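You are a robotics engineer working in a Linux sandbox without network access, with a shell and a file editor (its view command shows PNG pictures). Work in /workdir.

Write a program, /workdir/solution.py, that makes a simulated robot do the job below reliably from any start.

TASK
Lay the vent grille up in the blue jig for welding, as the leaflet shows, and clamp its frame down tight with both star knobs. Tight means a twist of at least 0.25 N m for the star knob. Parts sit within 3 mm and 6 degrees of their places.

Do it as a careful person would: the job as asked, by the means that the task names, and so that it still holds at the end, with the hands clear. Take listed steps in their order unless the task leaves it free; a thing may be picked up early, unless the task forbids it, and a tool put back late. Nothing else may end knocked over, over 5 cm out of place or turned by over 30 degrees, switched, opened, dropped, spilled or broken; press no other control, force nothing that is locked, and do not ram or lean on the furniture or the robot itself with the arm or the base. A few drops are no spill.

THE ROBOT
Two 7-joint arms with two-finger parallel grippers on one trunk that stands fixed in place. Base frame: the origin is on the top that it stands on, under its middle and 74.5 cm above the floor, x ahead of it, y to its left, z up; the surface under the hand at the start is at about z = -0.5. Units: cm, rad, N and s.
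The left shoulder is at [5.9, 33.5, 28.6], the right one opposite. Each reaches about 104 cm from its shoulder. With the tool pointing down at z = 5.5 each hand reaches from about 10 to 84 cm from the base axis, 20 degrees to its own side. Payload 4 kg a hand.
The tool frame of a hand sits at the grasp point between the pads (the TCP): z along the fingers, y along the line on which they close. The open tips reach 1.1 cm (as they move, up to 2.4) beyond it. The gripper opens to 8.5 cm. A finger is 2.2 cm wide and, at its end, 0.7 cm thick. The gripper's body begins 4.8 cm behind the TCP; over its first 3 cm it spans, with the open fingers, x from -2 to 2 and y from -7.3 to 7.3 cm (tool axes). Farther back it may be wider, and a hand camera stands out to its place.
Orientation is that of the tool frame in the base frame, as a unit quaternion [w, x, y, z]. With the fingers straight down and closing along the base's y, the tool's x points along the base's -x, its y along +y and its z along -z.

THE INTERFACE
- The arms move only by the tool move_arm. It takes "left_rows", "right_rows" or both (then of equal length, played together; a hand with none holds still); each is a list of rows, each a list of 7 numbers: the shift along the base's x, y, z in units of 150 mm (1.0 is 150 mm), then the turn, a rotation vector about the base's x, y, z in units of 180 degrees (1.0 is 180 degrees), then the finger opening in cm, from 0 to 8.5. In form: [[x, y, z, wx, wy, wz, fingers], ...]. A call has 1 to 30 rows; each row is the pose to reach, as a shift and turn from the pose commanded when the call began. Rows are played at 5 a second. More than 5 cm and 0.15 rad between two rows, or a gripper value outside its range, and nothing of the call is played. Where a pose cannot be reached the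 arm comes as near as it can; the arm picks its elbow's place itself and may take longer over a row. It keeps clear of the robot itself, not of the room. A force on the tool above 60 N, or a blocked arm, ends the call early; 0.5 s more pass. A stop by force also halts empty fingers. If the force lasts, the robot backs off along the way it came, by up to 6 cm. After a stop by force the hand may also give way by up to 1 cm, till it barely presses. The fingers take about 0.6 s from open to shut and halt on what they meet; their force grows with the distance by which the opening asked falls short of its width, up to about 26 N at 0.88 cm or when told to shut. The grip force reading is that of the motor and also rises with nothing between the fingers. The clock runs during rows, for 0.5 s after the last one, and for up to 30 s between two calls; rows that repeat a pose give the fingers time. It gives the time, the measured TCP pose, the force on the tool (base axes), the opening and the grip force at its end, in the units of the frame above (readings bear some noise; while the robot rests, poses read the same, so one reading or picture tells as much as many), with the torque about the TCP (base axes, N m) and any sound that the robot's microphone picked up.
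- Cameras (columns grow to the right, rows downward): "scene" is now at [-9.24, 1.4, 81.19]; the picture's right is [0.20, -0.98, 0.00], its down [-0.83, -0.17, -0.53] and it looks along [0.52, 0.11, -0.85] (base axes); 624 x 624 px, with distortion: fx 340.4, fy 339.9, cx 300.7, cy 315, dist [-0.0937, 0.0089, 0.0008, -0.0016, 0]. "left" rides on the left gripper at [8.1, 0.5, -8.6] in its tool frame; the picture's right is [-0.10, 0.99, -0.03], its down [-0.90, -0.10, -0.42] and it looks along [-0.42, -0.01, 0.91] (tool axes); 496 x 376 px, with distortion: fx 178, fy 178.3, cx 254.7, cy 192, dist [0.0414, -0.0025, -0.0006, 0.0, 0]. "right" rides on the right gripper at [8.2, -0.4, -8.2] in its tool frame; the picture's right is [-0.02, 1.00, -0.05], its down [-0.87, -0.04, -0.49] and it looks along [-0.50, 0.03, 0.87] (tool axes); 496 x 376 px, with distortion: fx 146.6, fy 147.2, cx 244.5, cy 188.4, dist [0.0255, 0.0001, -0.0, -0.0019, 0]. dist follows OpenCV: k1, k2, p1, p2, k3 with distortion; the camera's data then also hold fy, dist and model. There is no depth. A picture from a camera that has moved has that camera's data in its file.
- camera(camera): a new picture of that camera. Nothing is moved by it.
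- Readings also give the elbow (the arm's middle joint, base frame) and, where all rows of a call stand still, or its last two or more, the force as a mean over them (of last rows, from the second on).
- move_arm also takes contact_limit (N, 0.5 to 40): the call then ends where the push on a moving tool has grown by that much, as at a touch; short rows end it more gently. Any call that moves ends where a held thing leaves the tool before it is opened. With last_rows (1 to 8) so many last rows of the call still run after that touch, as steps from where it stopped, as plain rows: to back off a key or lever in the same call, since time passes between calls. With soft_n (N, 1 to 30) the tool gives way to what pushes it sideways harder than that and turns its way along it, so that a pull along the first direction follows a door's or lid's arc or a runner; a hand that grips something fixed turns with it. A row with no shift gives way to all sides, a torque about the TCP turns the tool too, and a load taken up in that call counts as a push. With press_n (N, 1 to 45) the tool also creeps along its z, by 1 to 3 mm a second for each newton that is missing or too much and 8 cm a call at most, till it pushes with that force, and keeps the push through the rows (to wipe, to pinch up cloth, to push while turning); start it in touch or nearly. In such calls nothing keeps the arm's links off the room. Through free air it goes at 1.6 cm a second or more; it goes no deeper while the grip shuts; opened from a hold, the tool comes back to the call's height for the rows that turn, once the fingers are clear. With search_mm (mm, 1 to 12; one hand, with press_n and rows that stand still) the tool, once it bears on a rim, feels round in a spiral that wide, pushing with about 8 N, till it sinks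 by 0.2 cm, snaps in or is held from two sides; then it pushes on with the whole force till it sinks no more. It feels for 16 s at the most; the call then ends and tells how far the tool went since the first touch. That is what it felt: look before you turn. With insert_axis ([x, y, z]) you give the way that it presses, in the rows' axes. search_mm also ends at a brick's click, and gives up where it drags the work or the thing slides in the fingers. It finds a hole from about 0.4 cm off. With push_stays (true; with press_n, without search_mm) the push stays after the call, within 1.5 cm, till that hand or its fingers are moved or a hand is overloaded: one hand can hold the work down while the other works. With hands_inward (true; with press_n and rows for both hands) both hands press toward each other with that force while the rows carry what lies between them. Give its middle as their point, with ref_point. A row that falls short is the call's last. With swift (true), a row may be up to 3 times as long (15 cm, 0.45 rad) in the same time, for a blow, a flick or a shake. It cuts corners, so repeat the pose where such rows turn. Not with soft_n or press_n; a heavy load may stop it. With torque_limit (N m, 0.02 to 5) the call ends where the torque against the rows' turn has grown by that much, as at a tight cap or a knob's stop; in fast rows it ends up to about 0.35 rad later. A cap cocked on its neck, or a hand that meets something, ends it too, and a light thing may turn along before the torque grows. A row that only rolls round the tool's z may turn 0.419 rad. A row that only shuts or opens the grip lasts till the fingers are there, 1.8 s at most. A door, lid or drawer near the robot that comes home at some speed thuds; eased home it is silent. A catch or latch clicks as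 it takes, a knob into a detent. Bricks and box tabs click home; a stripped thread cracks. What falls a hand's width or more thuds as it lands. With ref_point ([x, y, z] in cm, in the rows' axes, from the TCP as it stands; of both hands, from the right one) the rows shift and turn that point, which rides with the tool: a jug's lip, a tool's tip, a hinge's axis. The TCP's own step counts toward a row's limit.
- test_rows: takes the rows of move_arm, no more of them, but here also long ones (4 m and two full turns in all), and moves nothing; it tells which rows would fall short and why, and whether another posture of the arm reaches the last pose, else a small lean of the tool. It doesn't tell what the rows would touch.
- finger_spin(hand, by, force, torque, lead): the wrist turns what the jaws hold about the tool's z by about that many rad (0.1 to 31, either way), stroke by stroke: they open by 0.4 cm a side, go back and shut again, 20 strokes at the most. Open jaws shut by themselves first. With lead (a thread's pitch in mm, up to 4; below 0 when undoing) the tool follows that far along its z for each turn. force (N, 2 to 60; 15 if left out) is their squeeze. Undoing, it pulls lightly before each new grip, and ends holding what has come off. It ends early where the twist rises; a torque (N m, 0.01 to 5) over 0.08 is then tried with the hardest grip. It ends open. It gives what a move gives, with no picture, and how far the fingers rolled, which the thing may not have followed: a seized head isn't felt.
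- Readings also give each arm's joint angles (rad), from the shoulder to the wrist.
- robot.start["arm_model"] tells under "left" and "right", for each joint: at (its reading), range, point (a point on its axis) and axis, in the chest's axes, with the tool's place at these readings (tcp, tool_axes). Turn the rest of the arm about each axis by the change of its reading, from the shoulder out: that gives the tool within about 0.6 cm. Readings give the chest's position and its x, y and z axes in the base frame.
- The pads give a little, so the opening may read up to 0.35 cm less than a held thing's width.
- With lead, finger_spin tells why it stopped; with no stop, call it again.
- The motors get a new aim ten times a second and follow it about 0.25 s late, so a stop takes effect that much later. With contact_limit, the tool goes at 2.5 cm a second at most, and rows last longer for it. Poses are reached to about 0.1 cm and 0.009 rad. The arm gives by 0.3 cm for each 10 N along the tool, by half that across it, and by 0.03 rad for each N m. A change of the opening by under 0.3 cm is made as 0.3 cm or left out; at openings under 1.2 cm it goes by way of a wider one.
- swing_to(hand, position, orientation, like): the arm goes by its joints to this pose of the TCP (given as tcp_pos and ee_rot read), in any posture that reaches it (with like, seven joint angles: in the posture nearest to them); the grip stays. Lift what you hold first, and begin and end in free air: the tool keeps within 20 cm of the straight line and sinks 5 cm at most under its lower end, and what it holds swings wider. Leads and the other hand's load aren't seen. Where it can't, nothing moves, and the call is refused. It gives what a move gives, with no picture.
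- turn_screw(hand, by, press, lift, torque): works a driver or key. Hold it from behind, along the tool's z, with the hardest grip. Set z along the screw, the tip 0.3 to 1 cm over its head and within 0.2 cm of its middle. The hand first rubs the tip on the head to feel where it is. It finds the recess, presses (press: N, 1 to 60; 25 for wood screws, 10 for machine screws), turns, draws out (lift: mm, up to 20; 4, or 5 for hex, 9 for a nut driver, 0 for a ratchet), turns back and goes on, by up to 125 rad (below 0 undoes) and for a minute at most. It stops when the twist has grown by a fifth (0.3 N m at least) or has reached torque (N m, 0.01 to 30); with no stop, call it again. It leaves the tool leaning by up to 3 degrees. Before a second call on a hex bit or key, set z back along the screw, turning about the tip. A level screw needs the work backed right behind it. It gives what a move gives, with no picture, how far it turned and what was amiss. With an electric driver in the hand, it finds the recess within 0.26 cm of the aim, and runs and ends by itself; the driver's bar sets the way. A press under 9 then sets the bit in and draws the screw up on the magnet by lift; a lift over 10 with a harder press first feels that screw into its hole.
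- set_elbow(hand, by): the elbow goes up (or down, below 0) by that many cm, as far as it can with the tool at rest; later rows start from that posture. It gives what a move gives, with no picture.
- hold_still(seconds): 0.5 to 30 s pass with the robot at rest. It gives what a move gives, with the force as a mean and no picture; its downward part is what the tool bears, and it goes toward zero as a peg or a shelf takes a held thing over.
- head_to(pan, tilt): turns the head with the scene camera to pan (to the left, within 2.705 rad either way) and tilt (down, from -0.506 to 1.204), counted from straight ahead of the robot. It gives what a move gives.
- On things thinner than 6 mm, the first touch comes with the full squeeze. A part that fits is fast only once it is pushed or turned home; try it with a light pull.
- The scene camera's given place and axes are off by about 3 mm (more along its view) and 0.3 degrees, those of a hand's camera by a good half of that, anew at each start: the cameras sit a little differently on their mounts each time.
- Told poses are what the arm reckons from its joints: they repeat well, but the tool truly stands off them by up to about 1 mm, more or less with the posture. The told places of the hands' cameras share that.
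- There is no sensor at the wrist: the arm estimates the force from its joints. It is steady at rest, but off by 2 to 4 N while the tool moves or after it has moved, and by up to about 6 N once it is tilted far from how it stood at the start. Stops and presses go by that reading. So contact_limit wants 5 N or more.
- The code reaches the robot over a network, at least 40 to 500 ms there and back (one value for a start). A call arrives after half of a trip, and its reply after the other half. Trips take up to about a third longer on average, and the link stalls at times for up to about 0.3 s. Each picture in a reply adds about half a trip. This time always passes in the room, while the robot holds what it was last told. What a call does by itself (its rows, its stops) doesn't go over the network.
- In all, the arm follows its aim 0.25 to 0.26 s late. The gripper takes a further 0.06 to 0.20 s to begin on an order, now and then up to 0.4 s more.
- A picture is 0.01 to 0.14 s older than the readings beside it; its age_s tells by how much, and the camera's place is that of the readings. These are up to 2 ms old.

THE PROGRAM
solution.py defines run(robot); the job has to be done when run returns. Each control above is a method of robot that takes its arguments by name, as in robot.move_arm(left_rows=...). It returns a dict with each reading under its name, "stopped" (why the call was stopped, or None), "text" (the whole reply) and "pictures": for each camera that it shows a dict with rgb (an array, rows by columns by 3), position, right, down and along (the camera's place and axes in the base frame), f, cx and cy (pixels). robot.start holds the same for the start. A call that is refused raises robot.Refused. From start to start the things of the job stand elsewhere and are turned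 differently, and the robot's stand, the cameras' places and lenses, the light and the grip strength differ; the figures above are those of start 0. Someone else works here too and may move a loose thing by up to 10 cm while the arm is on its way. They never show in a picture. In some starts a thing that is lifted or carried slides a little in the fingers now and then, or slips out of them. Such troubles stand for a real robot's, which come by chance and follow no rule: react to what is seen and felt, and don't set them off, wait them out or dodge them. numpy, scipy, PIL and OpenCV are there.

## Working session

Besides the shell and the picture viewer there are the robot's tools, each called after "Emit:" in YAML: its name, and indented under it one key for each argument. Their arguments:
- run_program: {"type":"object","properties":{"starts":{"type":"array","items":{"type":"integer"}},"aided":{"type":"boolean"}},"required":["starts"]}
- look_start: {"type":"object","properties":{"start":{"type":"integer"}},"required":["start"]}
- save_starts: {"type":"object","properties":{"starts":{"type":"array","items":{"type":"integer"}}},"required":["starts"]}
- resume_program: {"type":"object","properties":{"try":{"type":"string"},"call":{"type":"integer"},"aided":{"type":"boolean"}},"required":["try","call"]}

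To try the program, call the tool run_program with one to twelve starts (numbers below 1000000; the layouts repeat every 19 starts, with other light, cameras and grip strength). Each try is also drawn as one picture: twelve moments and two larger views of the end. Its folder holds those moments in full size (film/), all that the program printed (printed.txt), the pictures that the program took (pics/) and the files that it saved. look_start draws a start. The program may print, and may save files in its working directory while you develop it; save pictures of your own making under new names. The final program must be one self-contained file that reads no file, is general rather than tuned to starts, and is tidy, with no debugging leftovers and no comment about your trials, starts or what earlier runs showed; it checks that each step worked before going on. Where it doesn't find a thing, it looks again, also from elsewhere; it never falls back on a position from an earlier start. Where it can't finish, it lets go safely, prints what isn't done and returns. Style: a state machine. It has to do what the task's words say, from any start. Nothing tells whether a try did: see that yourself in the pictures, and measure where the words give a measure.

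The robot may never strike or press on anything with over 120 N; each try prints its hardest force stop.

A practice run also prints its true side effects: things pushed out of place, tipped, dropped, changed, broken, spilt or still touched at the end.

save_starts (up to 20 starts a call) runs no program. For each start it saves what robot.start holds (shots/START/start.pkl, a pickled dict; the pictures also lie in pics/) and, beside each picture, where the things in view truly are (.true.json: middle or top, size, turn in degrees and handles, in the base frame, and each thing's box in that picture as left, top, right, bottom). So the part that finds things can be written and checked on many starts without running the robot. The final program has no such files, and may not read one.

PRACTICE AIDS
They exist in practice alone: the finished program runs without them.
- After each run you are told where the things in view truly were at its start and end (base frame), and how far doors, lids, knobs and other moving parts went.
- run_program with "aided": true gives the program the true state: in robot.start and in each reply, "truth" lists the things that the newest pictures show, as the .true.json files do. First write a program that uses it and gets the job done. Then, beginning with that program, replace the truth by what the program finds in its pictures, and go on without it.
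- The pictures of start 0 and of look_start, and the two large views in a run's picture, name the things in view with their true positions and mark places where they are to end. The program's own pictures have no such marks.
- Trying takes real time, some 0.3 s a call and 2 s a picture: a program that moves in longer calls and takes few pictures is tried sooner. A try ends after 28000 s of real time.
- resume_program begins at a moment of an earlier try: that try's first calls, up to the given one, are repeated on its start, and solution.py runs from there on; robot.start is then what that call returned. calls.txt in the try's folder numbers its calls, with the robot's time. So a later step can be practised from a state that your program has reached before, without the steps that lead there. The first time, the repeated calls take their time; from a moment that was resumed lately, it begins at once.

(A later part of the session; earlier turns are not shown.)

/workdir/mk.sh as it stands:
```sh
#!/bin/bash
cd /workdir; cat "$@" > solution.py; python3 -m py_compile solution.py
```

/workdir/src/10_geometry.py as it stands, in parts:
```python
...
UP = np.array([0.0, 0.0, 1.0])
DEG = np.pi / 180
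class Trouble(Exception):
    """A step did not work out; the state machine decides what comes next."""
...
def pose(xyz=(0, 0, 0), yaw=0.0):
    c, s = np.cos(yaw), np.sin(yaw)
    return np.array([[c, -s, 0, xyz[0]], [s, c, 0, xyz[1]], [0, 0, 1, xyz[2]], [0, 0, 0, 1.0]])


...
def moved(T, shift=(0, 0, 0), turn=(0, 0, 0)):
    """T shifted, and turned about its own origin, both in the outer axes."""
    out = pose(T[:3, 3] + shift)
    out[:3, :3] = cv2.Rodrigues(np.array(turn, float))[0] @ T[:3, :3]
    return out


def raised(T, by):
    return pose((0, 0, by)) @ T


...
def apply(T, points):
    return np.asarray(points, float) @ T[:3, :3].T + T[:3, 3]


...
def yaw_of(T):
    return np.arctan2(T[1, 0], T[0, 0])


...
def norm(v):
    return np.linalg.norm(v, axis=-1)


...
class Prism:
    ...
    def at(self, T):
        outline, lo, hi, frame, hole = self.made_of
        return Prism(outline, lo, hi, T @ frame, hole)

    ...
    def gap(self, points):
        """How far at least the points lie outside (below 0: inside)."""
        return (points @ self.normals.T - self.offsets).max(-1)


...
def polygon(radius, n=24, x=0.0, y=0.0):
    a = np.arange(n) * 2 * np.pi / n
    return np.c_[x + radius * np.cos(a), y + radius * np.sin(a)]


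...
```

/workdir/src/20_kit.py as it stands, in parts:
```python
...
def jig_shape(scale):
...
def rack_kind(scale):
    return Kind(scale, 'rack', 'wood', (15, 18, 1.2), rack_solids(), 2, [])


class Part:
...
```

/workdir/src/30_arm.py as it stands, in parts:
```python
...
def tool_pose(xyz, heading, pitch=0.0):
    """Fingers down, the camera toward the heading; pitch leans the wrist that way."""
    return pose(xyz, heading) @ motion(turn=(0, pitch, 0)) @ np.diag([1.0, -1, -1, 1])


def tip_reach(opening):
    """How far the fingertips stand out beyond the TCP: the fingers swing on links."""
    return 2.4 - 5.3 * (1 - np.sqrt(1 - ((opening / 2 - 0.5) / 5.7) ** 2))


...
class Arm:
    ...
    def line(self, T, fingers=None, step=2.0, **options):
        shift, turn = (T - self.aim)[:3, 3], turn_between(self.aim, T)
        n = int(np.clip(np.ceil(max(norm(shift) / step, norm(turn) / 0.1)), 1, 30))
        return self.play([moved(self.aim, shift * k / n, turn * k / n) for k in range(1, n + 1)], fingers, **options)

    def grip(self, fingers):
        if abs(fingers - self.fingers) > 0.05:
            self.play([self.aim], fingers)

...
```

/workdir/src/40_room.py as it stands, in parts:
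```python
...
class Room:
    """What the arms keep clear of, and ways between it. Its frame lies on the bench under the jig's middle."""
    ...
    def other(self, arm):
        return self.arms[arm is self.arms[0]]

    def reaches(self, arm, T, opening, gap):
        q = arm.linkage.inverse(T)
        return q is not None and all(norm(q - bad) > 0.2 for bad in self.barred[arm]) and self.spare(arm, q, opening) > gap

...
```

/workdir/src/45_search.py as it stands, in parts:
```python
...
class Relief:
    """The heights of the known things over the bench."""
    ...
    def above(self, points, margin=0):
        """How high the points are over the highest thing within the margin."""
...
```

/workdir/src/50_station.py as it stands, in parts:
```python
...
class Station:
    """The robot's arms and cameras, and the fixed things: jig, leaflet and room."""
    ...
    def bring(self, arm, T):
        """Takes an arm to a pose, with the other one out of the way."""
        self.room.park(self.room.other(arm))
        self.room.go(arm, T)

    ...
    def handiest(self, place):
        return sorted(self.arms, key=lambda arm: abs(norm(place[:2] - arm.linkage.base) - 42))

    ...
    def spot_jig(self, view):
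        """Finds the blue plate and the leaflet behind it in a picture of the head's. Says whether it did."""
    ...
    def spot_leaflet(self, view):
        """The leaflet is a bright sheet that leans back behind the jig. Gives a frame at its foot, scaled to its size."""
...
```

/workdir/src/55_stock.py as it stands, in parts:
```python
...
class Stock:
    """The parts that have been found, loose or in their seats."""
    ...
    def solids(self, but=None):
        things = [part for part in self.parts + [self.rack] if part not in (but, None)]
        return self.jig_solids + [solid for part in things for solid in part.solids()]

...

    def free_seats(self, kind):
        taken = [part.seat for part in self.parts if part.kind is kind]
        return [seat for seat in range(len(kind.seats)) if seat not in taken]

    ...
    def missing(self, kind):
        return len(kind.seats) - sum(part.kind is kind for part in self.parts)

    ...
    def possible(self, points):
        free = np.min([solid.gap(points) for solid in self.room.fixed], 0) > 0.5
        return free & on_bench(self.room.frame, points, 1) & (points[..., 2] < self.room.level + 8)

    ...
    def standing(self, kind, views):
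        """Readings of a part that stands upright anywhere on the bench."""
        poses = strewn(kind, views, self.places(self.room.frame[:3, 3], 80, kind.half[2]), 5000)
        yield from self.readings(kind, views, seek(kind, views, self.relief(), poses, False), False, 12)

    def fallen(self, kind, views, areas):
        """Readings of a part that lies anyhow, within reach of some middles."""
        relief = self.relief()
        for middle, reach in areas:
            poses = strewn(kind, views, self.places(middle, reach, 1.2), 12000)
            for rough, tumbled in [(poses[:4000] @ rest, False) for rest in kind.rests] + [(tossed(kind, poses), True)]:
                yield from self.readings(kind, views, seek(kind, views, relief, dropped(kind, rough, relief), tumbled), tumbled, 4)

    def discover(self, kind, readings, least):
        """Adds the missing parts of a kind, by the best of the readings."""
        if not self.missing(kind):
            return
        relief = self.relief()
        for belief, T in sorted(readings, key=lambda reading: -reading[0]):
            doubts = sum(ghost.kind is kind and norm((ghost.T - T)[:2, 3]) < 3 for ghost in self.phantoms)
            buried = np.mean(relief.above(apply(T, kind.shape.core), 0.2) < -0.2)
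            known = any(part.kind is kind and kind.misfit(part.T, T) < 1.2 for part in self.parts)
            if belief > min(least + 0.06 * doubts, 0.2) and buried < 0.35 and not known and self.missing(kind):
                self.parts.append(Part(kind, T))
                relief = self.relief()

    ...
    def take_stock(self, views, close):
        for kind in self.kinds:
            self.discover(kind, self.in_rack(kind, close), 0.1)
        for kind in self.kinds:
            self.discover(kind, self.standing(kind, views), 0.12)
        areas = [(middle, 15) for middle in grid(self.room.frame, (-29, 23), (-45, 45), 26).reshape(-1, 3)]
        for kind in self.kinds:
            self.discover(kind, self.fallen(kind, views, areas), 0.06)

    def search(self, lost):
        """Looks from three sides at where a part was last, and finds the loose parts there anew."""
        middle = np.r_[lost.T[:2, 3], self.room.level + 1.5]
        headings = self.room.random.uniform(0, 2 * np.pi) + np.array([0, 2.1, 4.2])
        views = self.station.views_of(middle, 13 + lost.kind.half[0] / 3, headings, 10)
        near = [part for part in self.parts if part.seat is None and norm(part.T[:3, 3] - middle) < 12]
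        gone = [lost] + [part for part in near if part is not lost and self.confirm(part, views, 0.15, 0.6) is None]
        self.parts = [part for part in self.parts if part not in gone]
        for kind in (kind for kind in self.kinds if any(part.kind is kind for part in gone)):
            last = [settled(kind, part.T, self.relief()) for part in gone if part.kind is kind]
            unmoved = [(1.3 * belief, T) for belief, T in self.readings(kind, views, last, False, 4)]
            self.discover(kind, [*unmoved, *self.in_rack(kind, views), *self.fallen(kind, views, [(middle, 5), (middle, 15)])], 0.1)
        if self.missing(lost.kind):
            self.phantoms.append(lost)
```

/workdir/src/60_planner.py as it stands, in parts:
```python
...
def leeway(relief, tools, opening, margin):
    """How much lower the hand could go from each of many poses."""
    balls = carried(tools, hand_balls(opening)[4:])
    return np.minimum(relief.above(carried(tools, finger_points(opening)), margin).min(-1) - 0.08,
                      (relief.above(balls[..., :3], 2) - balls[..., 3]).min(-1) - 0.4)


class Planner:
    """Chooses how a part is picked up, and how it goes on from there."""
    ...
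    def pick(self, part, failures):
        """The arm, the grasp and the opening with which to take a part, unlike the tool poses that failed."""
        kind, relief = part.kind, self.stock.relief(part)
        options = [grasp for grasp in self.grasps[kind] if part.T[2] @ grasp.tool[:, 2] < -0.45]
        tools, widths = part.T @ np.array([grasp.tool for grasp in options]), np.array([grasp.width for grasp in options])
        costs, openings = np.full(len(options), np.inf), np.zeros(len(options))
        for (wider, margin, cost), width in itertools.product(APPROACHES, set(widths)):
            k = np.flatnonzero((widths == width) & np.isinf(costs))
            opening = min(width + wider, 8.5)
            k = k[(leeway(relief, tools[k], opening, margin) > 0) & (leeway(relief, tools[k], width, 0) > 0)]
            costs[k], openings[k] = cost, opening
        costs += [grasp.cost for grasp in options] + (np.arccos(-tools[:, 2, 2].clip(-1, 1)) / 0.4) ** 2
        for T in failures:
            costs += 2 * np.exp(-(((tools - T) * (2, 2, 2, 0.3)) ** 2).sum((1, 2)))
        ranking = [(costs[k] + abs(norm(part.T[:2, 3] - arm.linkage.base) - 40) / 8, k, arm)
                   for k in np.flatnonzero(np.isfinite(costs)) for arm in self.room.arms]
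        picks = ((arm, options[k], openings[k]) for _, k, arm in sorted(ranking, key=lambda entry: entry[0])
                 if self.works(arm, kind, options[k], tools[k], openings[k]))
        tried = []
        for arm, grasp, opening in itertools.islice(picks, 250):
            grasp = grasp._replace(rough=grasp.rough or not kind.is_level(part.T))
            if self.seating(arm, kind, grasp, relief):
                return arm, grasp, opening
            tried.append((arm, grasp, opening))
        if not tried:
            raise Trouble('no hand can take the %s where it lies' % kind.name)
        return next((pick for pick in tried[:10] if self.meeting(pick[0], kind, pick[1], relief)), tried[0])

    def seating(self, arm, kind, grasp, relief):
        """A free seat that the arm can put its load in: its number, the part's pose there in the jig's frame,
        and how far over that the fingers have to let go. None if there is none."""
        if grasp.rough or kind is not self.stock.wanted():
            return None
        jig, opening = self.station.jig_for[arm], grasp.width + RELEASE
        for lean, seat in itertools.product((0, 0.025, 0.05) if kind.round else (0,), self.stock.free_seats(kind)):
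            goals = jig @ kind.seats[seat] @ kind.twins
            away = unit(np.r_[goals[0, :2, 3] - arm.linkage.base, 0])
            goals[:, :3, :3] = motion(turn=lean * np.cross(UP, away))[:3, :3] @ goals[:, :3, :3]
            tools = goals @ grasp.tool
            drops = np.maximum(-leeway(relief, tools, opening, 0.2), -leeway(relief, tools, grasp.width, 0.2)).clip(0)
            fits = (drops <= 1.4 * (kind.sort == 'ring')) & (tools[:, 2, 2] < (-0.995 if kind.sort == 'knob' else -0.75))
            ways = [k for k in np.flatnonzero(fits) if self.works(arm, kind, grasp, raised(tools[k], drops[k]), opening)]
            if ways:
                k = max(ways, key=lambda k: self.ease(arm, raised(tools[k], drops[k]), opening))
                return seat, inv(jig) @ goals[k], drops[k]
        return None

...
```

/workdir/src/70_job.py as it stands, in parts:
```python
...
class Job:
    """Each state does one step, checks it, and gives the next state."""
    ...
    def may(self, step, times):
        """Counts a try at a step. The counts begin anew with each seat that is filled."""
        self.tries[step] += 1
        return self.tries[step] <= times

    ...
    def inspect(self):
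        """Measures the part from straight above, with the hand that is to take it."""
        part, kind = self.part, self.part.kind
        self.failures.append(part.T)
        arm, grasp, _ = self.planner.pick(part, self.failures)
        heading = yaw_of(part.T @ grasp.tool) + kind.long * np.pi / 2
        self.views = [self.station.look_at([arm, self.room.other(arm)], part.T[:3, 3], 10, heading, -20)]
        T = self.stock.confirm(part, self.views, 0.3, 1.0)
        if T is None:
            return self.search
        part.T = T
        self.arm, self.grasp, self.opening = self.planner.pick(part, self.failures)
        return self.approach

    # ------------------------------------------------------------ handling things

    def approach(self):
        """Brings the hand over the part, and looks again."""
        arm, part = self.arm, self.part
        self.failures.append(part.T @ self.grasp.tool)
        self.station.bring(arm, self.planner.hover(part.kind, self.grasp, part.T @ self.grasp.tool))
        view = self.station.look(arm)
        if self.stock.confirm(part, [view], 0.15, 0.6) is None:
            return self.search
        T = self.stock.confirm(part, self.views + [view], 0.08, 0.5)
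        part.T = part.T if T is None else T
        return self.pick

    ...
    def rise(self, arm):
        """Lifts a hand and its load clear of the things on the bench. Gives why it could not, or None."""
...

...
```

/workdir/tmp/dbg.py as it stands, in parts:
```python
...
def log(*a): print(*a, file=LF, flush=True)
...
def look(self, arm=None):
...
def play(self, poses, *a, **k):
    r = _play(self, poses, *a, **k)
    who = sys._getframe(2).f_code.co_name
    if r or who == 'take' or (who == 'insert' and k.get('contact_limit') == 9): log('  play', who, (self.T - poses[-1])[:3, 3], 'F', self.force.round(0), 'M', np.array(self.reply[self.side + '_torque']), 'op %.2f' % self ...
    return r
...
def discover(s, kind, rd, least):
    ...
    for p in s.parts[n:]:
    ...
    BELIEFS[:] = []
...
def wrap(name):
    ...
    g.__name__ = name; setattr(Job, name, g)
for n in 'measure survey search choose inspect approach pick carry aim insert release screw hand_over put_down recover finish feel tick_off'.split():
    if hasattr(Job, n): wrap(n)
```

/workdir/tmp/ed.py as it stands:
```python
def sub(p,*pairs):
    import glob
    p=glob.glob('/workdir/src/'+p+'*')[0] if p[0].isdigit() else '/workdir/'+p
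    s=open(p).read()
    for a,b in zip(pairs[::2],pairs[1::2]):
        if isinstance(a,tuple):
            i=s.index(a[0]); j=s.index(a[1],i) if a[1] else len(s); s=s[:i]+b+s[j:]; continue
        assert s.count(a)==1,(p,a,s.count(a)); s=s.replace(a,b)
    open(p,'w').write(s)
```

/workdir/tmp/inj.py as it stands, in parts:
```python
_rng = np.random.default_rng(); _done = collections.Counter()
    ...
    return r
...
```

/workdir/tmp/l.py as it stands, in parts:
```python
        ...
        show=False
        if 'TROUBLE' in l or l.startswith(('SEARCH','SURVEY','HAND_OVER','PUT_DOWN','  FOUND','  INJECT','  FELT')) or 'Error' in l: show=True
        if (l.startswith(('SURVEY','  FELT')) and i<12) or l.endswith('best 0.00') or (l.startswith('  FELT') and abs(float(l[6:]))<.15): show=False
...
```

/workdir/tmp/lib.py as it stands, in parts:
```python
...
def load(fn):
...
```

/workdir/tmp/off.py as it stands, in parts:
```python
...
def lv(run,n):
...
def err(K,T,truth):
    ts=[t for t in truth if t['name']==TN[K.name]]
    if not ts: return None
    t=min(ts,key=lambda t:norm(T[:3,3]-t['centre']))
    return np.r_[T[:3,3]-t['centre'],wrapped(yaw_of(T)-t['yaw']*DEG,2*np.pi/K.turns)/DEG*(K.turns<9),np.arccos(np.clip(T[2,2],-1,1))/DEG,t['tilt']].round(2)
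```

```bash
cd /workdir/tmp && python3 - <<'E'
from ed import *
sub('55', '''            self.discover(kind, self.standing(kind, views), 0.12)
''','''            may_have_fallen = any(ghost.kind is kind for ghost in self.phantoms)
            self.discover(kind, self.standing(kind, views), 0.22 if may_have_fallen else 0.12)
''','self.discover(kind, self.fallen(kind, views, areas), 0.06)','self.discover(kind, itertools.chain(self.standing(kind, views), self.fallen(kind, views, areas)), 0.06)',
'''        if self.missing(lost.kind):
            self.phantoms.append(lost)
''','''        self.phantoms.append(lost)
''','norm((ghost.T - T)[:2, 3]) < 3 for','norm((ghost.T - T)[:2, 3]) < 3 + 2 * kind.long for',
'''    def free_seats(self, kind):''','''    def loose_beside(self, part):
        points = apply(part.T, part.kind.shape.points)
        return [other for other in self.parts
                if other.seat is None and other is not part and other.kind.hull.at(other.T).gap(points).min() < 2]

    def free_seats(self, kind):''')
sub('60','''unlike the tool poses that failed."""''','''unlike the tool poses that failed, or None."""''',
'''            raise Trouble('no hand can take the %s where it lies' % kind.name)
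''','''            return None
''','''    def seating(self''','''    def dragging(self, part):
        """An arm, the pose at which its shut fingertips bear on a part, and a shift that takes the part into the open."""
        room, relief = self.room, self.stock.relief(part)
        points, places = apply(part.T, part.kind.shape.points), apply(part.T, part.kind.shape.core * (1, 0.3 + 0.7 * part.kind.round, 0.5))
        places[:, 2] -= Relief(room.frame, part.solids()).above(places, 0.3)

        def hindrance(way):
            path = points + np.linspace(0.1, 1, 10)[:, None, None] * way
            return (np.mean(relief.above(path) < -0.25) + np.mean(~self.stock.possible(path))
                    + 0.3 * np.mean(relief.above(path[-1], 2) < -0.25) + room.random.uniform(0, 0.03))

        ways = sorted(np.c_[polygon(4, 16), np.zeros(16)], key=hindrance)[:5]
        for way, place in itertools.product(ways, places[np.argsort(norm(places - part.T[:3, 3]))]):
            for pitch, turn in itertools.product((0, 20, -20), range(0, 360, 30)):
                T = tool_pose(place + 1.1 * abs(pitch) * DEG * UP, yaw_of(part.T) + turn * DEG, pitch * DEG) @ pose((0, 0, -tip_reach(0)))
                tools = np.array([moved(T, share * way) for share in np.linspace(0, 1, 9)] + [raised(T, room.headroom)])
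                for arm in self.station.handiest(place) if leeway(relief, tools, 0, 0.2).min() > 0 else ():
                    if all(room.reaches(arm, tool, 0, 0.8) for tool in tools[[0, -2, -1]]):
                        return arm, T, way
        raise Trouble('no hand can get at the %s where it lies' % part.kind.name)

    def seating(self''')
sub('70','''        arm, grasp, _ = self.planner.pick(part, self.failures)
        heading''','''        picking = self.planner.pick(part, self.failures)
        if not picking:
            return self.make_room
        arm, grasp, _ = picking
        heading''','''        self.arm, self.grasp, self.opening = self.planner.pick(part, self.failures)
        return self.approach
''','''        picking = self.planner.pick(part, self.failures)
        if not picking:
            return self.make_room
        self.arm, self.grasp, self.opening = picking
        return self.approach
''','''    def approach(self):''','''    def make_room(self):
        """Where no hand can take the part, puts a loose neighbour aside, or drags the part into the open with the fingertips."""
        beside = [other for other in self.stock.loose_beside(self.part) if self.planner.pick(other, self.failures)]
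        if beside and self.may('put aside', 2):
            self.part, self.seat = beside[0], None
            return self.inspect
        arm, T, way = self.planner.dragging(self.part)
        arm.grip(0)
        self.station.bring(arm, raised(T, self.room.headroom))
        if not arm.line(raised(T, 1), contact_limit=9) and arm.line(raised(T, -0.7), step=0.1, contact_limit=7):
            arm.line(moved(arm.aim, way), step=0.25, press_n=7)
        self.rise(arm)
        self.part.T = moved(self.part.T, way)
        return self.search

    def approach(self):''')
sub('tmp/dbg.py',"feel tick_off'","feel tick_off make_room'","if r or who == 'take'","if r or who in ('take', 'make_room')")
sub('tmp/l.py',"'HAND_OVER',","'HAND_OVER','MAKE_ROOM',")
E
grep -n "" ../runs/013_start15/calls.txt | awk '$2>=1550 && $2<=1553' | head; cat > t1.py <<'E'
# test: put a short bar flat by the plate's side, by dropping it there
def _resume(self):
    st = self.station; st.spot_jig(st.look())
    d = pickle.load(open('/workdir/tmp/state.pkl', 'rb')) if False else STATE
    st.jig, st.scale = np.array(d['jig']), d['scale']; st.jig_shape = jig_shape(st.scale); st.jig_for = {a: st.jig for a in st.arms}
    st.mount = {k: np.array(v) for k, v in d['mount'].items()}; st.white = {k: np.array(v) for k, v in d['white'].items()}
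    st.room = Room(st.arms, raised(st.jig, -st.scale), np.array(d['leaflet']))
    self.stock = sk = Stock(st); self.planner = Planner(sk); KS = {k.name: k for k in sk.kinds + [rack_kind(st.scale)]}
    for n, T, seat in d['parts']:
        p = Part(KS[n], np.array(T)); p.seat = seat
        if n == 'rack': sk.rack = p
        else: sk.parts.append(p)
    for a in st.arms: self.rise(a)
    return self.choose
Job.measure = _resume; wrap('measure')
E
cat > mkstate.py <<'E'
from off import *
run,n=sys.argv[1],int(sys.argv[2]); v=lv(run,n); s=lv(run,12); S=Station.__new__(Station); S.jig=v.d['jig']; V=[lv(run,k) for k in range(12,20)]
d=dict(jig=v.d['jig'].tolist(),scale=float(v.d['scale']),mount={w.d['cam']:w.d['mount'].tolist() for w in V},white={w.d['cam']:w.d['white'].tolist() for w in V},leaflet=S.spot_leaflet(s).tolist(),parts=[(a,T.tolist(),seat) for a,T,seat,c in v.d['parts']])
open('state.py','w').write('STATE = %r\n'%d); print([l for l in open(f'/workdir/runs/{run}/calls.txt') if 'camera' in l][n], [(a,s) for a,T,s in d['parts'] if 'short bar'==a], list(d['mount']))
E
python3 mkstate.py 013_start15 158; cd ..; ./mk.sh src/* tmp/dbg.py tmp/state.py tmp/t1.py
```

```text
528:528 1550.2 s swing_to
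529:529 1550.2 s camera
530:530 1550.4 s camera
531:531 1551.7 s move_arm
641 1981.0 s camera
 [('short bar', 1), ('short bar', 0), ('short bar', None)] ['scene', 'left', 'right']
```

Emit:
resume_program:
  try: "013_start15"
  call: 641
  aided: true

```text
start 15: the program ran to its end; ended at 3434 s after 427 calls; force stops 0; side effects: none; picture: runs/014_start15/film.png
truly, at the start (base frame, cm): long frame tube middle [22.9, 22.8, 0.1], turned -177.0 degrees; short frame tube middle [25.5, 36.5, 0.1], turned -173.0 degrees; long notched bar middle [37.5, -39.4, 1.2], turned -177.0 degrees; clamp bar middle [61.3, 36.6, -0.4], turned -93.0 degrees; long frame tube middle [27.2, 29.4, 0.1], turned 8.0 degrees; short frame tube middle [22.8, 46.0, 0.1], turned 39.0 degrees; long notched bar middle [37.7, -42.8, 1.2], turned -177.0 degrees; clamp bar middle [33.0, 49.5, -0.4], turned 86.0 degrees; short notched bar middle [37.1, -29.2, 1.2], turned -177.0 degrees; short notched bar middle [37.2, -32.6, 1.2], turned -177.0 degrees; short notched bar middle [37.4, -36.0, 1.2], turned -177.0 degrees; gilt ring middle [67.4, -33.7, 0.1], turned -14.0 degrees; gilt ring middle [48.6, 41.9, 0.1], turned -102.0 degrees; gilt ring middle [51.1, 17.0, 0.1], turned 89.0 degrees; gilt ring middle [63.4, -20.1, 0.1], turned -119.0 degrees; star knob middle [48.5, 29.7, 0.3], turned 133.0 degrees
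truly, at the end (base frame, cm): 
pick: the knob is no longer between the fingers
pick: stopped in row 7 (left hand): the held thing left the tool; the commanded pose is now the measured one
pick: stopped in row 6 (left hand): the held thing left the tool; the commanded pose is now the measured one
aim: the left arm was stopped on its way: stopped (left hand): the held thing left the tool; the commanded pose is now the measured one
Done: the grille is laid up and both knobs are tight.
```

```bash
cd /workdir/tmp && python3 l.py 014_start15; grep -A4 MAKE_ROOM ../runs/014_start15/log.txt | cut -c1-170
```

```text
== 014_start15 283 FINISH t3427 r2198 c117 
4 MAKE_ROOM t1983 r1147 c11 
11  fit pick knob v3 [52.7 -21.5 0.3] d [-0.29 0.02 0.] [0. 0. -7.2] sup 0.32 err [43.66 -26.58 0.03] tilt 0/0
12  TROUBLE the knob is no longer between the fingers
14 SEARCH t2024 r1169 c12 
17  fit search short bar v4 [44.9 -20.1 -0.6] d [0.51 0.4 0.] [0. 0. -0.7] sup 0.21 err [-0.22 -1.16 -0.82] tilt 90/106
18  FOUND short bar v4 [45.3 -18.6 0.5] b 0.33 err [-0.12 -0.12 0.31] tilt 90/106
19  FOUND knob v4 [52.8 -21.2 0.5] b 0.39 err [3.6 50.92 0.19] tilt 57/0
26 PICK t2082 r1223 c39 short bar right w1.95 op3.95 rough1 at [-0.05 -0.28 -0.1] z[-0.1 -0.34 -0.93]
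30 PUT_DOWN t2093 r1230 c39 
31 SEARCH t2109 r1243 c39 
33  FOUND short bar v10 [24.6 -23.4 -0.6] b 0.52 err [-0.07 -0.12 -0.02] tilt 90/90
44  TROUBLE stopped in row 7 (left hand): the held thing left the tool; the commanded pose is now the measured one
46 SEARCH t2181 r1297 c57 
48  FOUND short bar v16 [24.6 -23.1 -0.6] b 0.55 err [-0.05 -0.03 -0.02] tilt 90/90
59 HAND_OVER t2258 r1357 c75 
85  TROUBLE stopped in row 6 (left hand): the held thing left the tool; the commanded pose is now the measured one
87 SEARCH t2388 r1455 c78 
89  FOUND ring v30 [51.5 16.8 0.] b 0.38 err [-0.06 -0.02 -0.06] tilt 0/0
118  TROUBLE the left arm was stopped on its way: stopped (left hand): the held thing left the tool; the commanded pose is now the measured one
120 SEARCH t2511 r1545 c87 
122  FOUND ring v42 [52.3 9. 0.] b 0.41 
214 PICK t2768 r1747 c106 knob right w3.45 op5.45 rough1 at [0.04 0.07 0.55] z[-0.21 0.42 -0.88]
218 PUT_DOWN t2779 r1754 c106 
220 SEARCH t2794 r1764 c106 
222  FOUND knob v78 [36.6 -22.6 0.3] b 0.32 
MAKE_ROOM t1983 r1147 c11 
INSPECT t1983 r1147 c11 
  fit inspect knob v1 [ 52.8 -21.3   0.3] d [ 0.17 -0.16  0.  ] [0.  0.  5.9] sup 0.66 0.00 err [ 40.26 -32.01   0.03] tilt 0/0
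APPROACH t2000 r1156 c12 
  fit approach knob v2 [ 52.7 -21.6   0.3] d [-0.23  0.14  0.  ] [ 0.   0.  -5.6] sup 0.55 0.00 err [ 42.93 -27.84   0.03] tilt 0/0
```

View /workdir/runs/014_start15/film.png

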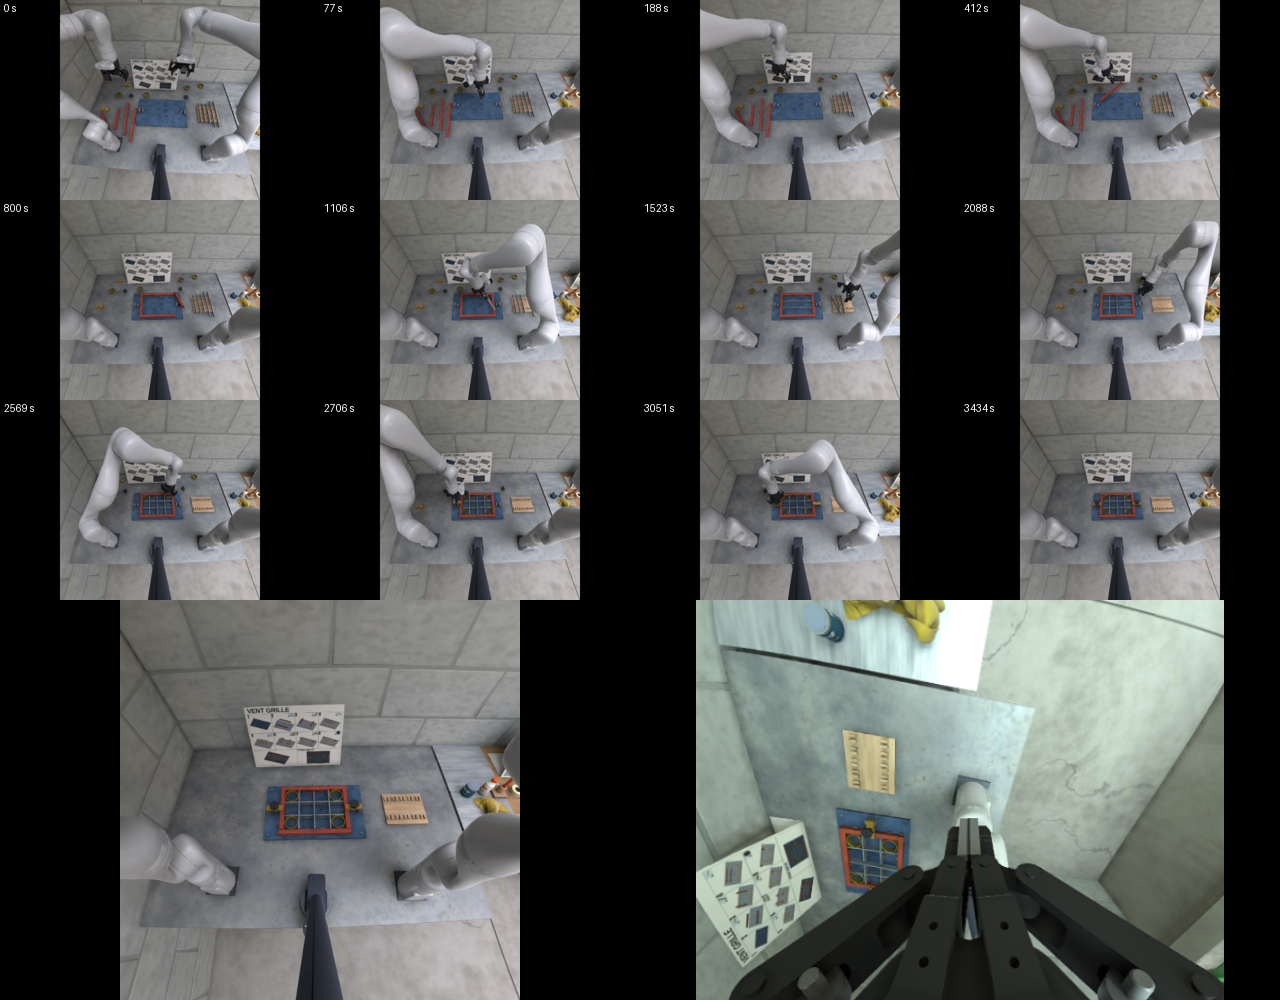

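```bash
cd /workdir && cat > tmp/inj2.py <<'E'
_dragged = set(); _appr = Job.approach
def approach(self):
    p = self.part; key = p.kind.sort
    if key not in _dragged and self.seat is None and p.T[2, 3] - self.room.level < 1.5 and _rng.random() < 0.6:
        _dragged.add(key); log('  INJECT drag', p.kind.name, p.T[:3, 3]); self.tries['put aside'] += 2
        return self.make_room
    return _appr(self)
Job.approach = approach
_dr = Planner.dragging
def dragging(s, p):
    r = _dr(s, p); log('  INJECT way', r[0].side, r[2]); return r
Planner.dragging = dragging
E
./mk.sh src/* tmp/dbg.py tmp/inj.py tmp/inj2.py && python3 -c "import solution"
```

```text
(no output)
```

Emit:
run_program:
  starts: [20,22,24,26,28,31]
  aided: true

```text
start 20: the program ran to its end; ended at 3216 s after 1035 calls; force stops 0; side effects: none; picture: runs/015_start20/film.png
truly, at the start (base frame, cm): long frame tube middle [39.3, 35.5, 0.9], turned -7.0 degrees; short frame tube middle [30.4, 48.9, 0.9], turned -148.0 degrees; long notched bar middle [19.6, -24.1, 2.0], turned 162.0 degrees; clamp bar middle [52.7, 15.6, 0.4], turned -16.0 degrees; long frame tube middle [40.3, 63.6, 0.9], turned 156.0 degrees; short frame tube middle [56.4, 48.8, 0.9], turned 166.0 degrees; long notched bar middle [18.5, -27.4, 2.0], turned 162.0 degrees; clamp bar middle [61.5, 32.4, 0.4], turned 28.0 degrees; short notched bar middle [22.9, -14.1, 2.0], turned 162.0 degrees; short notched bar middle [21.8, -17.4, 2.0], turned 162.0 degrees; short notched bar middle [20.7, -20.7, 2.0], turned 162.0 degrees; gilt ring middle [69.8, 35.7, 0.9], turned 179.0 degrees; gilt ring middle [55.4, 22.0, 0.9], turned 116.0 degrees; gilt ring middle [52.2, -3.2, 0.9], turned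 35.0 degrees; gilt ring middle [48.0, -14.3, 0.9], turned 8.0 degrees; star knob middle [53.6, -24.7, 1.1], turned -59.0 degrees
truly, at the end (base frame, cm): long frame tube middle [44.8, 7.4, 1.8], turned 79.0 degrees; short frame tube middle [37.6, 22.3, 1.8], turned 169.0 degrees; long notched bar middle [38.0, 8.7, 1.8], turned -101.0 degrees; clamp bar middle [38.2, 25.2, 3.3], turned 78.0 degrees; long frame tube middle [25.1, 11.4, 1.8], turned -102.0 degrees; short frame tube middle [32.3, -3.5, 1.8], turned 168.0 degrees; long notched bar middle [31.9, 10.0, 1.8], turned 79.0 degrees; clamp bar middle [31.7, -6.4, 3.3], turned -101.0 degrees; short notched bar middle [35.0, 9.3, 1.8], turned -12.0 degrees; short notched bar middle [36.2, 15.4, 1.8], turned -11.0 degrees; short notched bar middle [33.8, 3.2, 1.8], turned -12.0 degrees; gilt ring middle [30.8, 19.7, 1.8], turned 155.0 degrees; gilt ring middle [39.2, -1.0, 1.8], turned -148.0 degrees; gilt ring middle [43.0, 17.4, 1.8], turned 38.0 degrees; gilt ring middle [27.0, 1.5, 1.8], turned -61.0 degrees; star knob middle [38.1, 25.2, 5.0], turned -27.0 degrees
aim: the long tube has left the fingers
put_down: the left arm was stopped on its way: stopped (left hand): the held thing left the tool; the commanded pose is now the measured one
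aim: the short tube has left the fingers
aim: the long bar has left the fingers
aim: the short bar has left the fingers
pick: stopped in row 5 (right hand): the held thing left the tool; the commanded pose is now the measured one
aim: the ring has left the fingers
aim: the clamp has left the fingers
pick: stopped in row 6 (right hand): the held thing left the tool; the commanded pose is now the measured one
aim: the knob has left the fingers
Done: the grille is laid up and both knobs are tight.

start 22: the program ran to its end; ended at 3432 s after 1052 calls; force stops 0; side effects: none; picture: runs/015_start22/film.png
truly, at the start (base frame, cm): long frame tube middle [39.1, 29.5, 0.6], turned -13.0 degrees; short frame tube middle [46.3, 55.6, 0.6], turned -165.0 degrees; long notched bar middle [25.4, -28.9, 1.8], turned -167.0 degrees; clamp bar middle [58.5, 21.3, 0.1], turned -70.0 degrees; long frame tube middle [43.1, 35.2, 0.6], turned -4.0 degrees; short frame tube middle [42.1, 38.9, 0.6], turned -3.0 degrees; long notched bar middle [26.2, -32.4, 1.8], turned -167.0 degrees; clamp bar middle [67.3, 46.3, 0.1], turned -115.0 degrees; short notched bar middle [23.0, -18.4, 1.8], turned -167.0 degrees; short notched bar middle [23.8, -21.9, 1.8], turned -167.0 degrees; short notched bar middle [24.6, -25.4, 1.8], turned -167.0 degrees; gilt ring middle [70.5, 31.9, 0.6], turned 14.0 degrees; gilt ring middle [49.2, -32.8, 0.6], turned -171.0 degrees; gilt ring middle [52.6, 47.8, 0.6], turned 57.0 degrees; gilt ring middle [55.8, -8.2, 0.6], turned -9.0 degrees; star knob middle [40.6, -23.5, 0.9], turned 0.0 degrees
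truly, at the end (base frame, cm): long frame tube middle [47.5, 4.9, 1.6], turned -93.0 degrees; short frame tube middle [36.4, -8.0, 1.6], turned 176.0 degrees; long notched bar middle [40.4, 5.3, 1.6], turned -93.0 degrees; clamp bar middle [38.2, 22.0, 3.1], turned -93.0 degrees; long frame tube middle [26.9, 6.0, 1.6], turned -93.0 degrees; short frame tube middle [37.9, 19.0, 1.6], turned 177.0 degrees; long notched bar middle [34.0, 5.7, 1.6], turned -93.0 degrees; clamp bar middle [36.2, -10.9, 3.1], turned 87.0 degrees; short notched bar middle [37.2, 5.5, 1.6], turned -3.0 degrees; short notched bar middle [37.5, 11.8, 1.6], turned -3.0 degrees; short notched bar middle [36.8, -0.9, 1.6], turned -3.0 degrees; gilt ring middle [30.2, -3.6, 1.6], turned 156.0 degrees; gilt ring middle [31.3, 15.2, 1.6], turned 32.0 degrees; gilt ring middle [44.1, 14.7, 1.6], turned 158.0 degrees; gilt ring middle [42.9, -4.3, 1.6], turned -47.0 degrees; star knob middle [36.2, -10.9, 4.9], turned -175.0 degrees
aim: the long tube has left the fingers
pick: stopped in row 6 (left hand): the held thing left the tool; the commanded pose is now the measured one
aim: the short tube has left the fingers
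put_down: the right arm was stopped on its way: stopped (right hand): the held thing left the tool; the commanded pose is now the measured one
aim: the long bar has left the fingers
aim: the short bar has left the fingers
pick: stopped in row 5 (right hand): the held thing left the tool; the commanded pose is now the measured one
pick: stopped in row 7 (right hand): the held thing left the tool; the commanded pose is now the measured one
pick: stopped in row 5 (left hand): the held thing left the tool; the commanded pose is now the measured one
aim: the ring has left the fingers
aim: the clamp has left the fingers
Done: the grille is laid up and both knobs are tight.

start 24: the program ran to its end; ended at 3562 s after 1103 calls; force stops 0; side effects: none; picture: runs/015_start24/film.png
truly, at the start (base frame, cm): long frame tube middle [32.2, 22.0, 0.6], turned 16.0 degrees; short frame tube middle [23.3, 32.9, 0.6], turned 1.0 degrees; long notched bar middle [46.6, -38.2, 1.8], turned -175.0 degrees; clamp bar middle [38.1, 41.7, 0.0], turned 65.0 degrees; long frame tube middle [30.3, 25.9, 0.6], turned 17.0 degrees; short frame tube middle [25.8, 48.3, 0.6], turned 6.0 degrees; long notched bar middle [46.9, -41.9, 1.8], turned -175.0 degrees; clamp bar middle [24.9, 40.5, 0.0], turned 43.0 degrees; short notched bar middle [45.6, -26.8, 1.8], turned -175.0 degrees; short notched bar middle [45.7, -29.1, 1.8], turned 5.0 degrees; short notched bar middle [46.3, -34.4, 1.8], turned -175.0 degrees; gilt ring middle [72.6, -39.5, 0.6], turned 159.0 degrees; gilt ring middle [49.8, 18.9, 0.6], turned 11.0 degrees; gilt ring middle [58.1, -13.3, 0.6], turned 104.0 degrees; gilt ring middle [55.0, 6.4, 0.6], turned -132.0 degrees; star knob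 middle [62.7, -27.2, 0.8], turned 119.0 degrees
truly, at the end (base frame, cm): long frame tube middle [47.7, -0.4, 1.6], turned 103.0 degrees; short frame tube middle [33.9, 11.1, 1.6], turned 13.0 degrees; long notched bar middle [33.8, -3.6, 1.6], turned -78.0 degrees; clamp bar middle [33.3, 14.2, 3.2], turned -77.0 degrees; long frame tube middle [26.5, -5.2, 1.6], turned -77.0 degrees; short frame tube middle [40.2, -16.8, 1.6], turned -167.0 degrees; long notched bar middle [40.4, -2.1, 1.6], turned -78.0 degrees; clamp bar middle [41.0, -19.9, 3.2], turned -77.0 degrees; short notched bar middle [37.0, -2.8, 1.6], turned -167.0 degrees; short notched bar middle [38.5, -9.4, 1.6], turned 12.0 degrees; short notched bar middle [35.7, 3.8, 1.6], turned -167.0 degrees; gilt ring middle [46.0, -11.2, 1.6], turned 129.0 degrees; gilt ring middle [32.7, -14.3, 1.6], turned 155.0 degrees; gilt ring middle [41.4, 8.6, 1.6], turned 11.0 degrees; gilt ring middle [28.3, 5.5, 1.6], turned -155.0 degrees; star knob middle [40.9, -19.8, 5.0], turned 25.0 degrees
aim: the long tube has left the fingers
aim: the short tube has left the fingers
pick: the fingers shut to 0.0 cm, which is not the short tube
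aim: the long bar has left the fingers
pick: stopped in row 7 (right hand): the held thing left the tool; the commanded pose is now the measured one
pick: stopped in row 5 (right hand): the held thing left the tool; the commanded pose is now the measured one
aim: the short bar has left the fingers
aim: the ring has left the fingers
aim: the left arm was stopped on its way: stopped (left hand): the held thing left the tool; the commanded pose is now the measured one
aim: the clamp has left the fingers
aim: the knob has left the fingers
Done: the grille is laid up and both knobs are tight.

start 26: the program ran to its end; ended at 3355 s after 1070 calls; force stops 0; side effects: none; picture: runs/015_start26/film.png
truly, at the start (base frame, cm): long frame tube middle [42.2, 35.8, 0.3], turned -41.0 degrees; short frame tube middle [51.6, 42.3, 0.3], turned -37.0 degrees; long notched bar middle [12.2, -15.6, 1.4], turned 130.0 degrees; clamp bar middle [68.1, 54.5, -0.2], turned -50.0 degrees; long frame tube middle [43.3, 41.8, 0.3], turned 144.0 degrees; short frame tube middle [50.3, 50.5, 0.3], turned -41.0 degrees; long notched bar middle [9.5, -17.9, 1.4], turned 130.0 degrees; clamp bar middle [49.2, 60.4, -0.2], turned 48.0 degrees; short notched bar middle [20.1, -8.9, 1.4], turned 130.0 degrees; short notched bar middle [17.5, -11.2, 1.4], turned 130.0 degrees; short notched bar middle [15.8, -11.9, 1.4], turned 131.0 degrees; gilt ring middle [57.7, 8.4, 0.3], turned -146.0 degrees; gilt ring middle [16.6, -36.5, 0.3], turned -19.0 degrees; gilt ring middle [68.8, 42.2, 0.3], turned 100.0 degrees; gilt ring middle [45.4, -7.9, 0.3], turned 159.0 degrees; star knob middle [51.6, -0.4, 0.5], turned -18.0 degrees
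truly, at the end (base frame, cm): long frame tube middle [27.6, 16.2, 1.2], turned 58.0 degrees; short frame tube middle [42.9, 22.1, 1.2], turned 148.0 degrees; long notched bar middle [38.8, 9.4, 1.2], turned -121.0 degrees; clamp bar middle [27.7, -2.6, 2.7], turned -122.0 degrees; long frame tube middle [44.7, 5.7, 1.2], turned -122.0 degrees; short frame tube middle [29.3, -0.1, 1.2], turned -32.0 degrees; long notched bar middle [33.5, 12.6, 1.2], turned -121.0 degrees; clamp bar middle [44.4, 24.5, 2.7], turned -124.0 degrees; short notched bar middle [36.2, 11.0, 1.2], turned -32.0 degrees; short notched bar middle [39.3, 16.3, 1.2], turned 148.0 degrees; short notched bar middle [32.9, 5.7, 1.2], turned 148.0 degrees; gilt ring middle [46.2, 15.6, 1.2], turned -34.0 degrees; gilt ring middle [26.0, 6.3, 1.2], turned 136.0 degrees; gilt ring middle [35.7, 22.0, 1.2], turned -43.0 degrees; gilt ring middle [36.5, -0.2, 1.2], turned -105.0 degrees; star knob middle [27.8, -2.6, 4.4], turned 140.0 degrees
pick: stopped in row 5 (left hand): the held thing left the tool; the commanded pose is now the measured one
aim: the short tube has left the fingers
aim: the left arm was stopped on its way: stopped (left hand): the held thing left the tool; the commanded pose is now the measured one
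aim: the long bar has left the fingers
aim: the short bar has left the fingers
pick: the fingers shut to 0.0 cm, which is not the short bar
aim: the ring has left the fingers
aim: the left arm was stopped on its way: stopped (left hand): the held thing left the tool; the commanded pose is now the measured one
aim: the left arm was stopped on its way: stopped (left hand): the held thing left the tool; the commanded pose is now the measured one
aim: the clamp has left the fingers
aim: the knob has left the fingers
Done: the grille is laid up and both knobs are tight.

start 28: the program ran to its end; ended at 4740 s after 1487 calls; force stops 0; side effects: none; picture: runs/015_start28/film.png
truly, at the start (base frame, cm): long frame tube middle [19.9, 43.9, 0.1], turned -170.0 degrees; short frame tube middle [31.8, 52.1, 0.1], turned -17.0 degrees; long notched bar middle [25.5, -20.7, 1.3], turned 172.0 degrees; clamp bar middle [46.3, 25.6, -0.5], turned 79.0 degrees; long frame tube middle [21.3, 64.9, 0.1], turned 170.0 degrees; short frame tube middle [13.5, 59.2, 0.1], turned -173.0 degrees; long notched bar middle [25.0, -24.5, 1.3], turned -8.0 degrees; clamp bar middle [34.2, 72.6, -0.5], turned -173.0 degrees; short notched bar middle [27.1, -9.4, 1.3], turned 172.0 degrees; short notched bar middle [26.5, -13.2, 1.3], turned 172.0 degrees; short notched bar middle [26.1, -15.0, 1.3], turned 172.0 degrees; gilt ring middle [49.2, 68.6, 0.1], turned 31.0 degrees; gilt ring middle [44.8, 59.2, 0.1], turned -47.0 degrees; gilt ring middle [45.1, 5.4, 0.1], turned -79.0 degrees; gilt ring middle [41.3, -8.0, 0.1], turned 9.0 degrees; star knob middle [52.8, -12.9, 0.3], turned 164.0 degrees
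truly, at the end (base frame, cm): long frame tube middle [39.6, 18.6, 1.1], turned 89.0 degrees; short frame tube middle [28.9, 33.3, 1.1], turned -1.0 degrees; long notched bar middle [31.9, 18.8, 1.1], turned -92.0 degrees; clamp bar middle [28.0, 1.2, 2.7], turned 89.0 degrees; long frame tube middle [17.6, 19.1, 1.1], turned -91.0 degrees; short frame tube middle [28.2, 4.5, 1.1], turned -2.0 degrees; long notched bar middle [25.2, 18.9, 1.1], turned -91.0 degrees; clamp bar middle [29.0, 36.3, 2.7], turned 89.0 degrees; short notched bar middle [28.5, 18.8, 1.1], turned -2.0 degrees; short notched bar middle [28.8, 25.6, 1.1], turned -1.0 degrees; short notched bar middle [28.4, 12.1, 1.1], turned 179.0 degrees; gilt ring middle [22.0, 29.0, 1.1], turned 23.0 degrees; gilt ring middle [21.6, 9.0, 1.1], turned -172.0 degrees; gilt ring middle [35.6, 28.7, 1.1], turned 96.0 degrees; gilt ring middle [35.1, 8.5, 1.1], turned 34.0 degrees; star knob middle [28.1, 1.3, 4.6], turned 63.0 degrees
aim: the long tube has left the fingers
aim: the short tube has left the fingers
aim: the long bar has left the fingers
aim: the short bar has left the fingers
pick: the fingers shut to 0.0 cm, which is not the short bar
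pick: the short bar is no longer between the fingers
pick: the fingers shut to 1.0 cm, which is not the short bar
aim: the ring has left the fingers
aim: the clamp has left the fingers
aim: the knob has left the fingers
Done: the grille is laid up and both knobs are tight.

start 31: the program ran to its end; ended at 1717 s after 532 calls; force stops 0; side effects: none; picture: runs/015_start31/film.png
truly, at the start (base frame, cm): long frame tube middle [49.3, 27.4, 0.1], turned -37.0 degrees; short frame tube middle [39.5, 46.6, 0.1], turned -36.0 degrees; long notched bar middle [17.0, -23.3, 1.3], turned 138.0 degrees; clamp bar middle [55.1, 8.8, -0.4], turned 167.0 degrees; long frame tube middle [44.9, 36.5, 0.1], turned -34.0 degrees; short frame tube middle [50.9, 46.9, 0.1], turned -47.0 degrees; long notched bar middle [14.6, -25.9, 1.3], turned 138.0 degrees; clamp bar middle [64.4, 48.4, -0.4], turned -123.0 degrees; short notched bar middle [24.1, -15.3, 1.3], turned 138.0 degrees; short notched bar middle [21.7, -18.0, 1.3], turned 138.0 degrees; short notched bar middle [19.3, -20.6, 1.3], turned 138.0 degrees; gilt ring middle [33.8, -26.3, 0.1], turned 169.0 degrees; gilt ring middle [79.5, 30.5, 0.1], turned -130.0 degrees; gilt ring middle [47.1, -6.5, 0.1], turned -3.0 degrees; gilt ring middle [73.5, 21.2, 0.1], turned 32.0 degrees; star knob middle [1.7, -25.3, 0.4], turned -30.0 degrees
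truly, at the end (base frame, cm): long frame tube middle [41.8, 2.7, 1.1], turned -122.0 degrees; short frame tube middle [40.2, 19.5, 1.1], turned 148.0 degrees; long notched bar middle [35.8, 6.5, 1.1], turned -122.0 degrees; clamp bar middle [55.1, 8.8, -0.4], turned 167.0 degrees; long frame tube middle [24.4, 13.7, 1.1], turned 58.0 degrees; short frame tube middle [25.9, -3.1, 1.1], turned 148.0 degrees; long notched bar middle [23.9, -26.1, 1.3], turned 146.0 degrees; clamp bar middle [64.4, 48.4, -0.4], turned -123.0 degrees; short notched bar middle [24.1, -15.3, 1.3], turned 138.0 degrees; short notched bar middle [21.7, -18.0, 1.3], turned 138.0 degrees; short notched bar middle [19.4, -20.5, 1.3], turned 138.0 degrees; gilt ring middle [33.8, -26.3, 0.1], turned 169.0 degrees; gilt ring middle [79.5, 30.5, 0.1], turned -130.0 degrees; gilt ring middle [47.1, -6.5, 0.1], turned -3.0 degrees; gilt ring middle [73.5, 21.2, 0.1], turned 32.0 degrees; star knob middle [1.7, -25.3, 0.4], turned -30.0 degrees
aim: the long tube has left the fingers
aim: the short tube has left the fingers
aim: the long bar has left the fingers
pick: the fingers shut to 0.0 cm, which is not the long bar
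Not done. Still to be put in place: 1 x long bar, 3 x short bar, 4 x ring, 2 x clamp, 2 x knob
```

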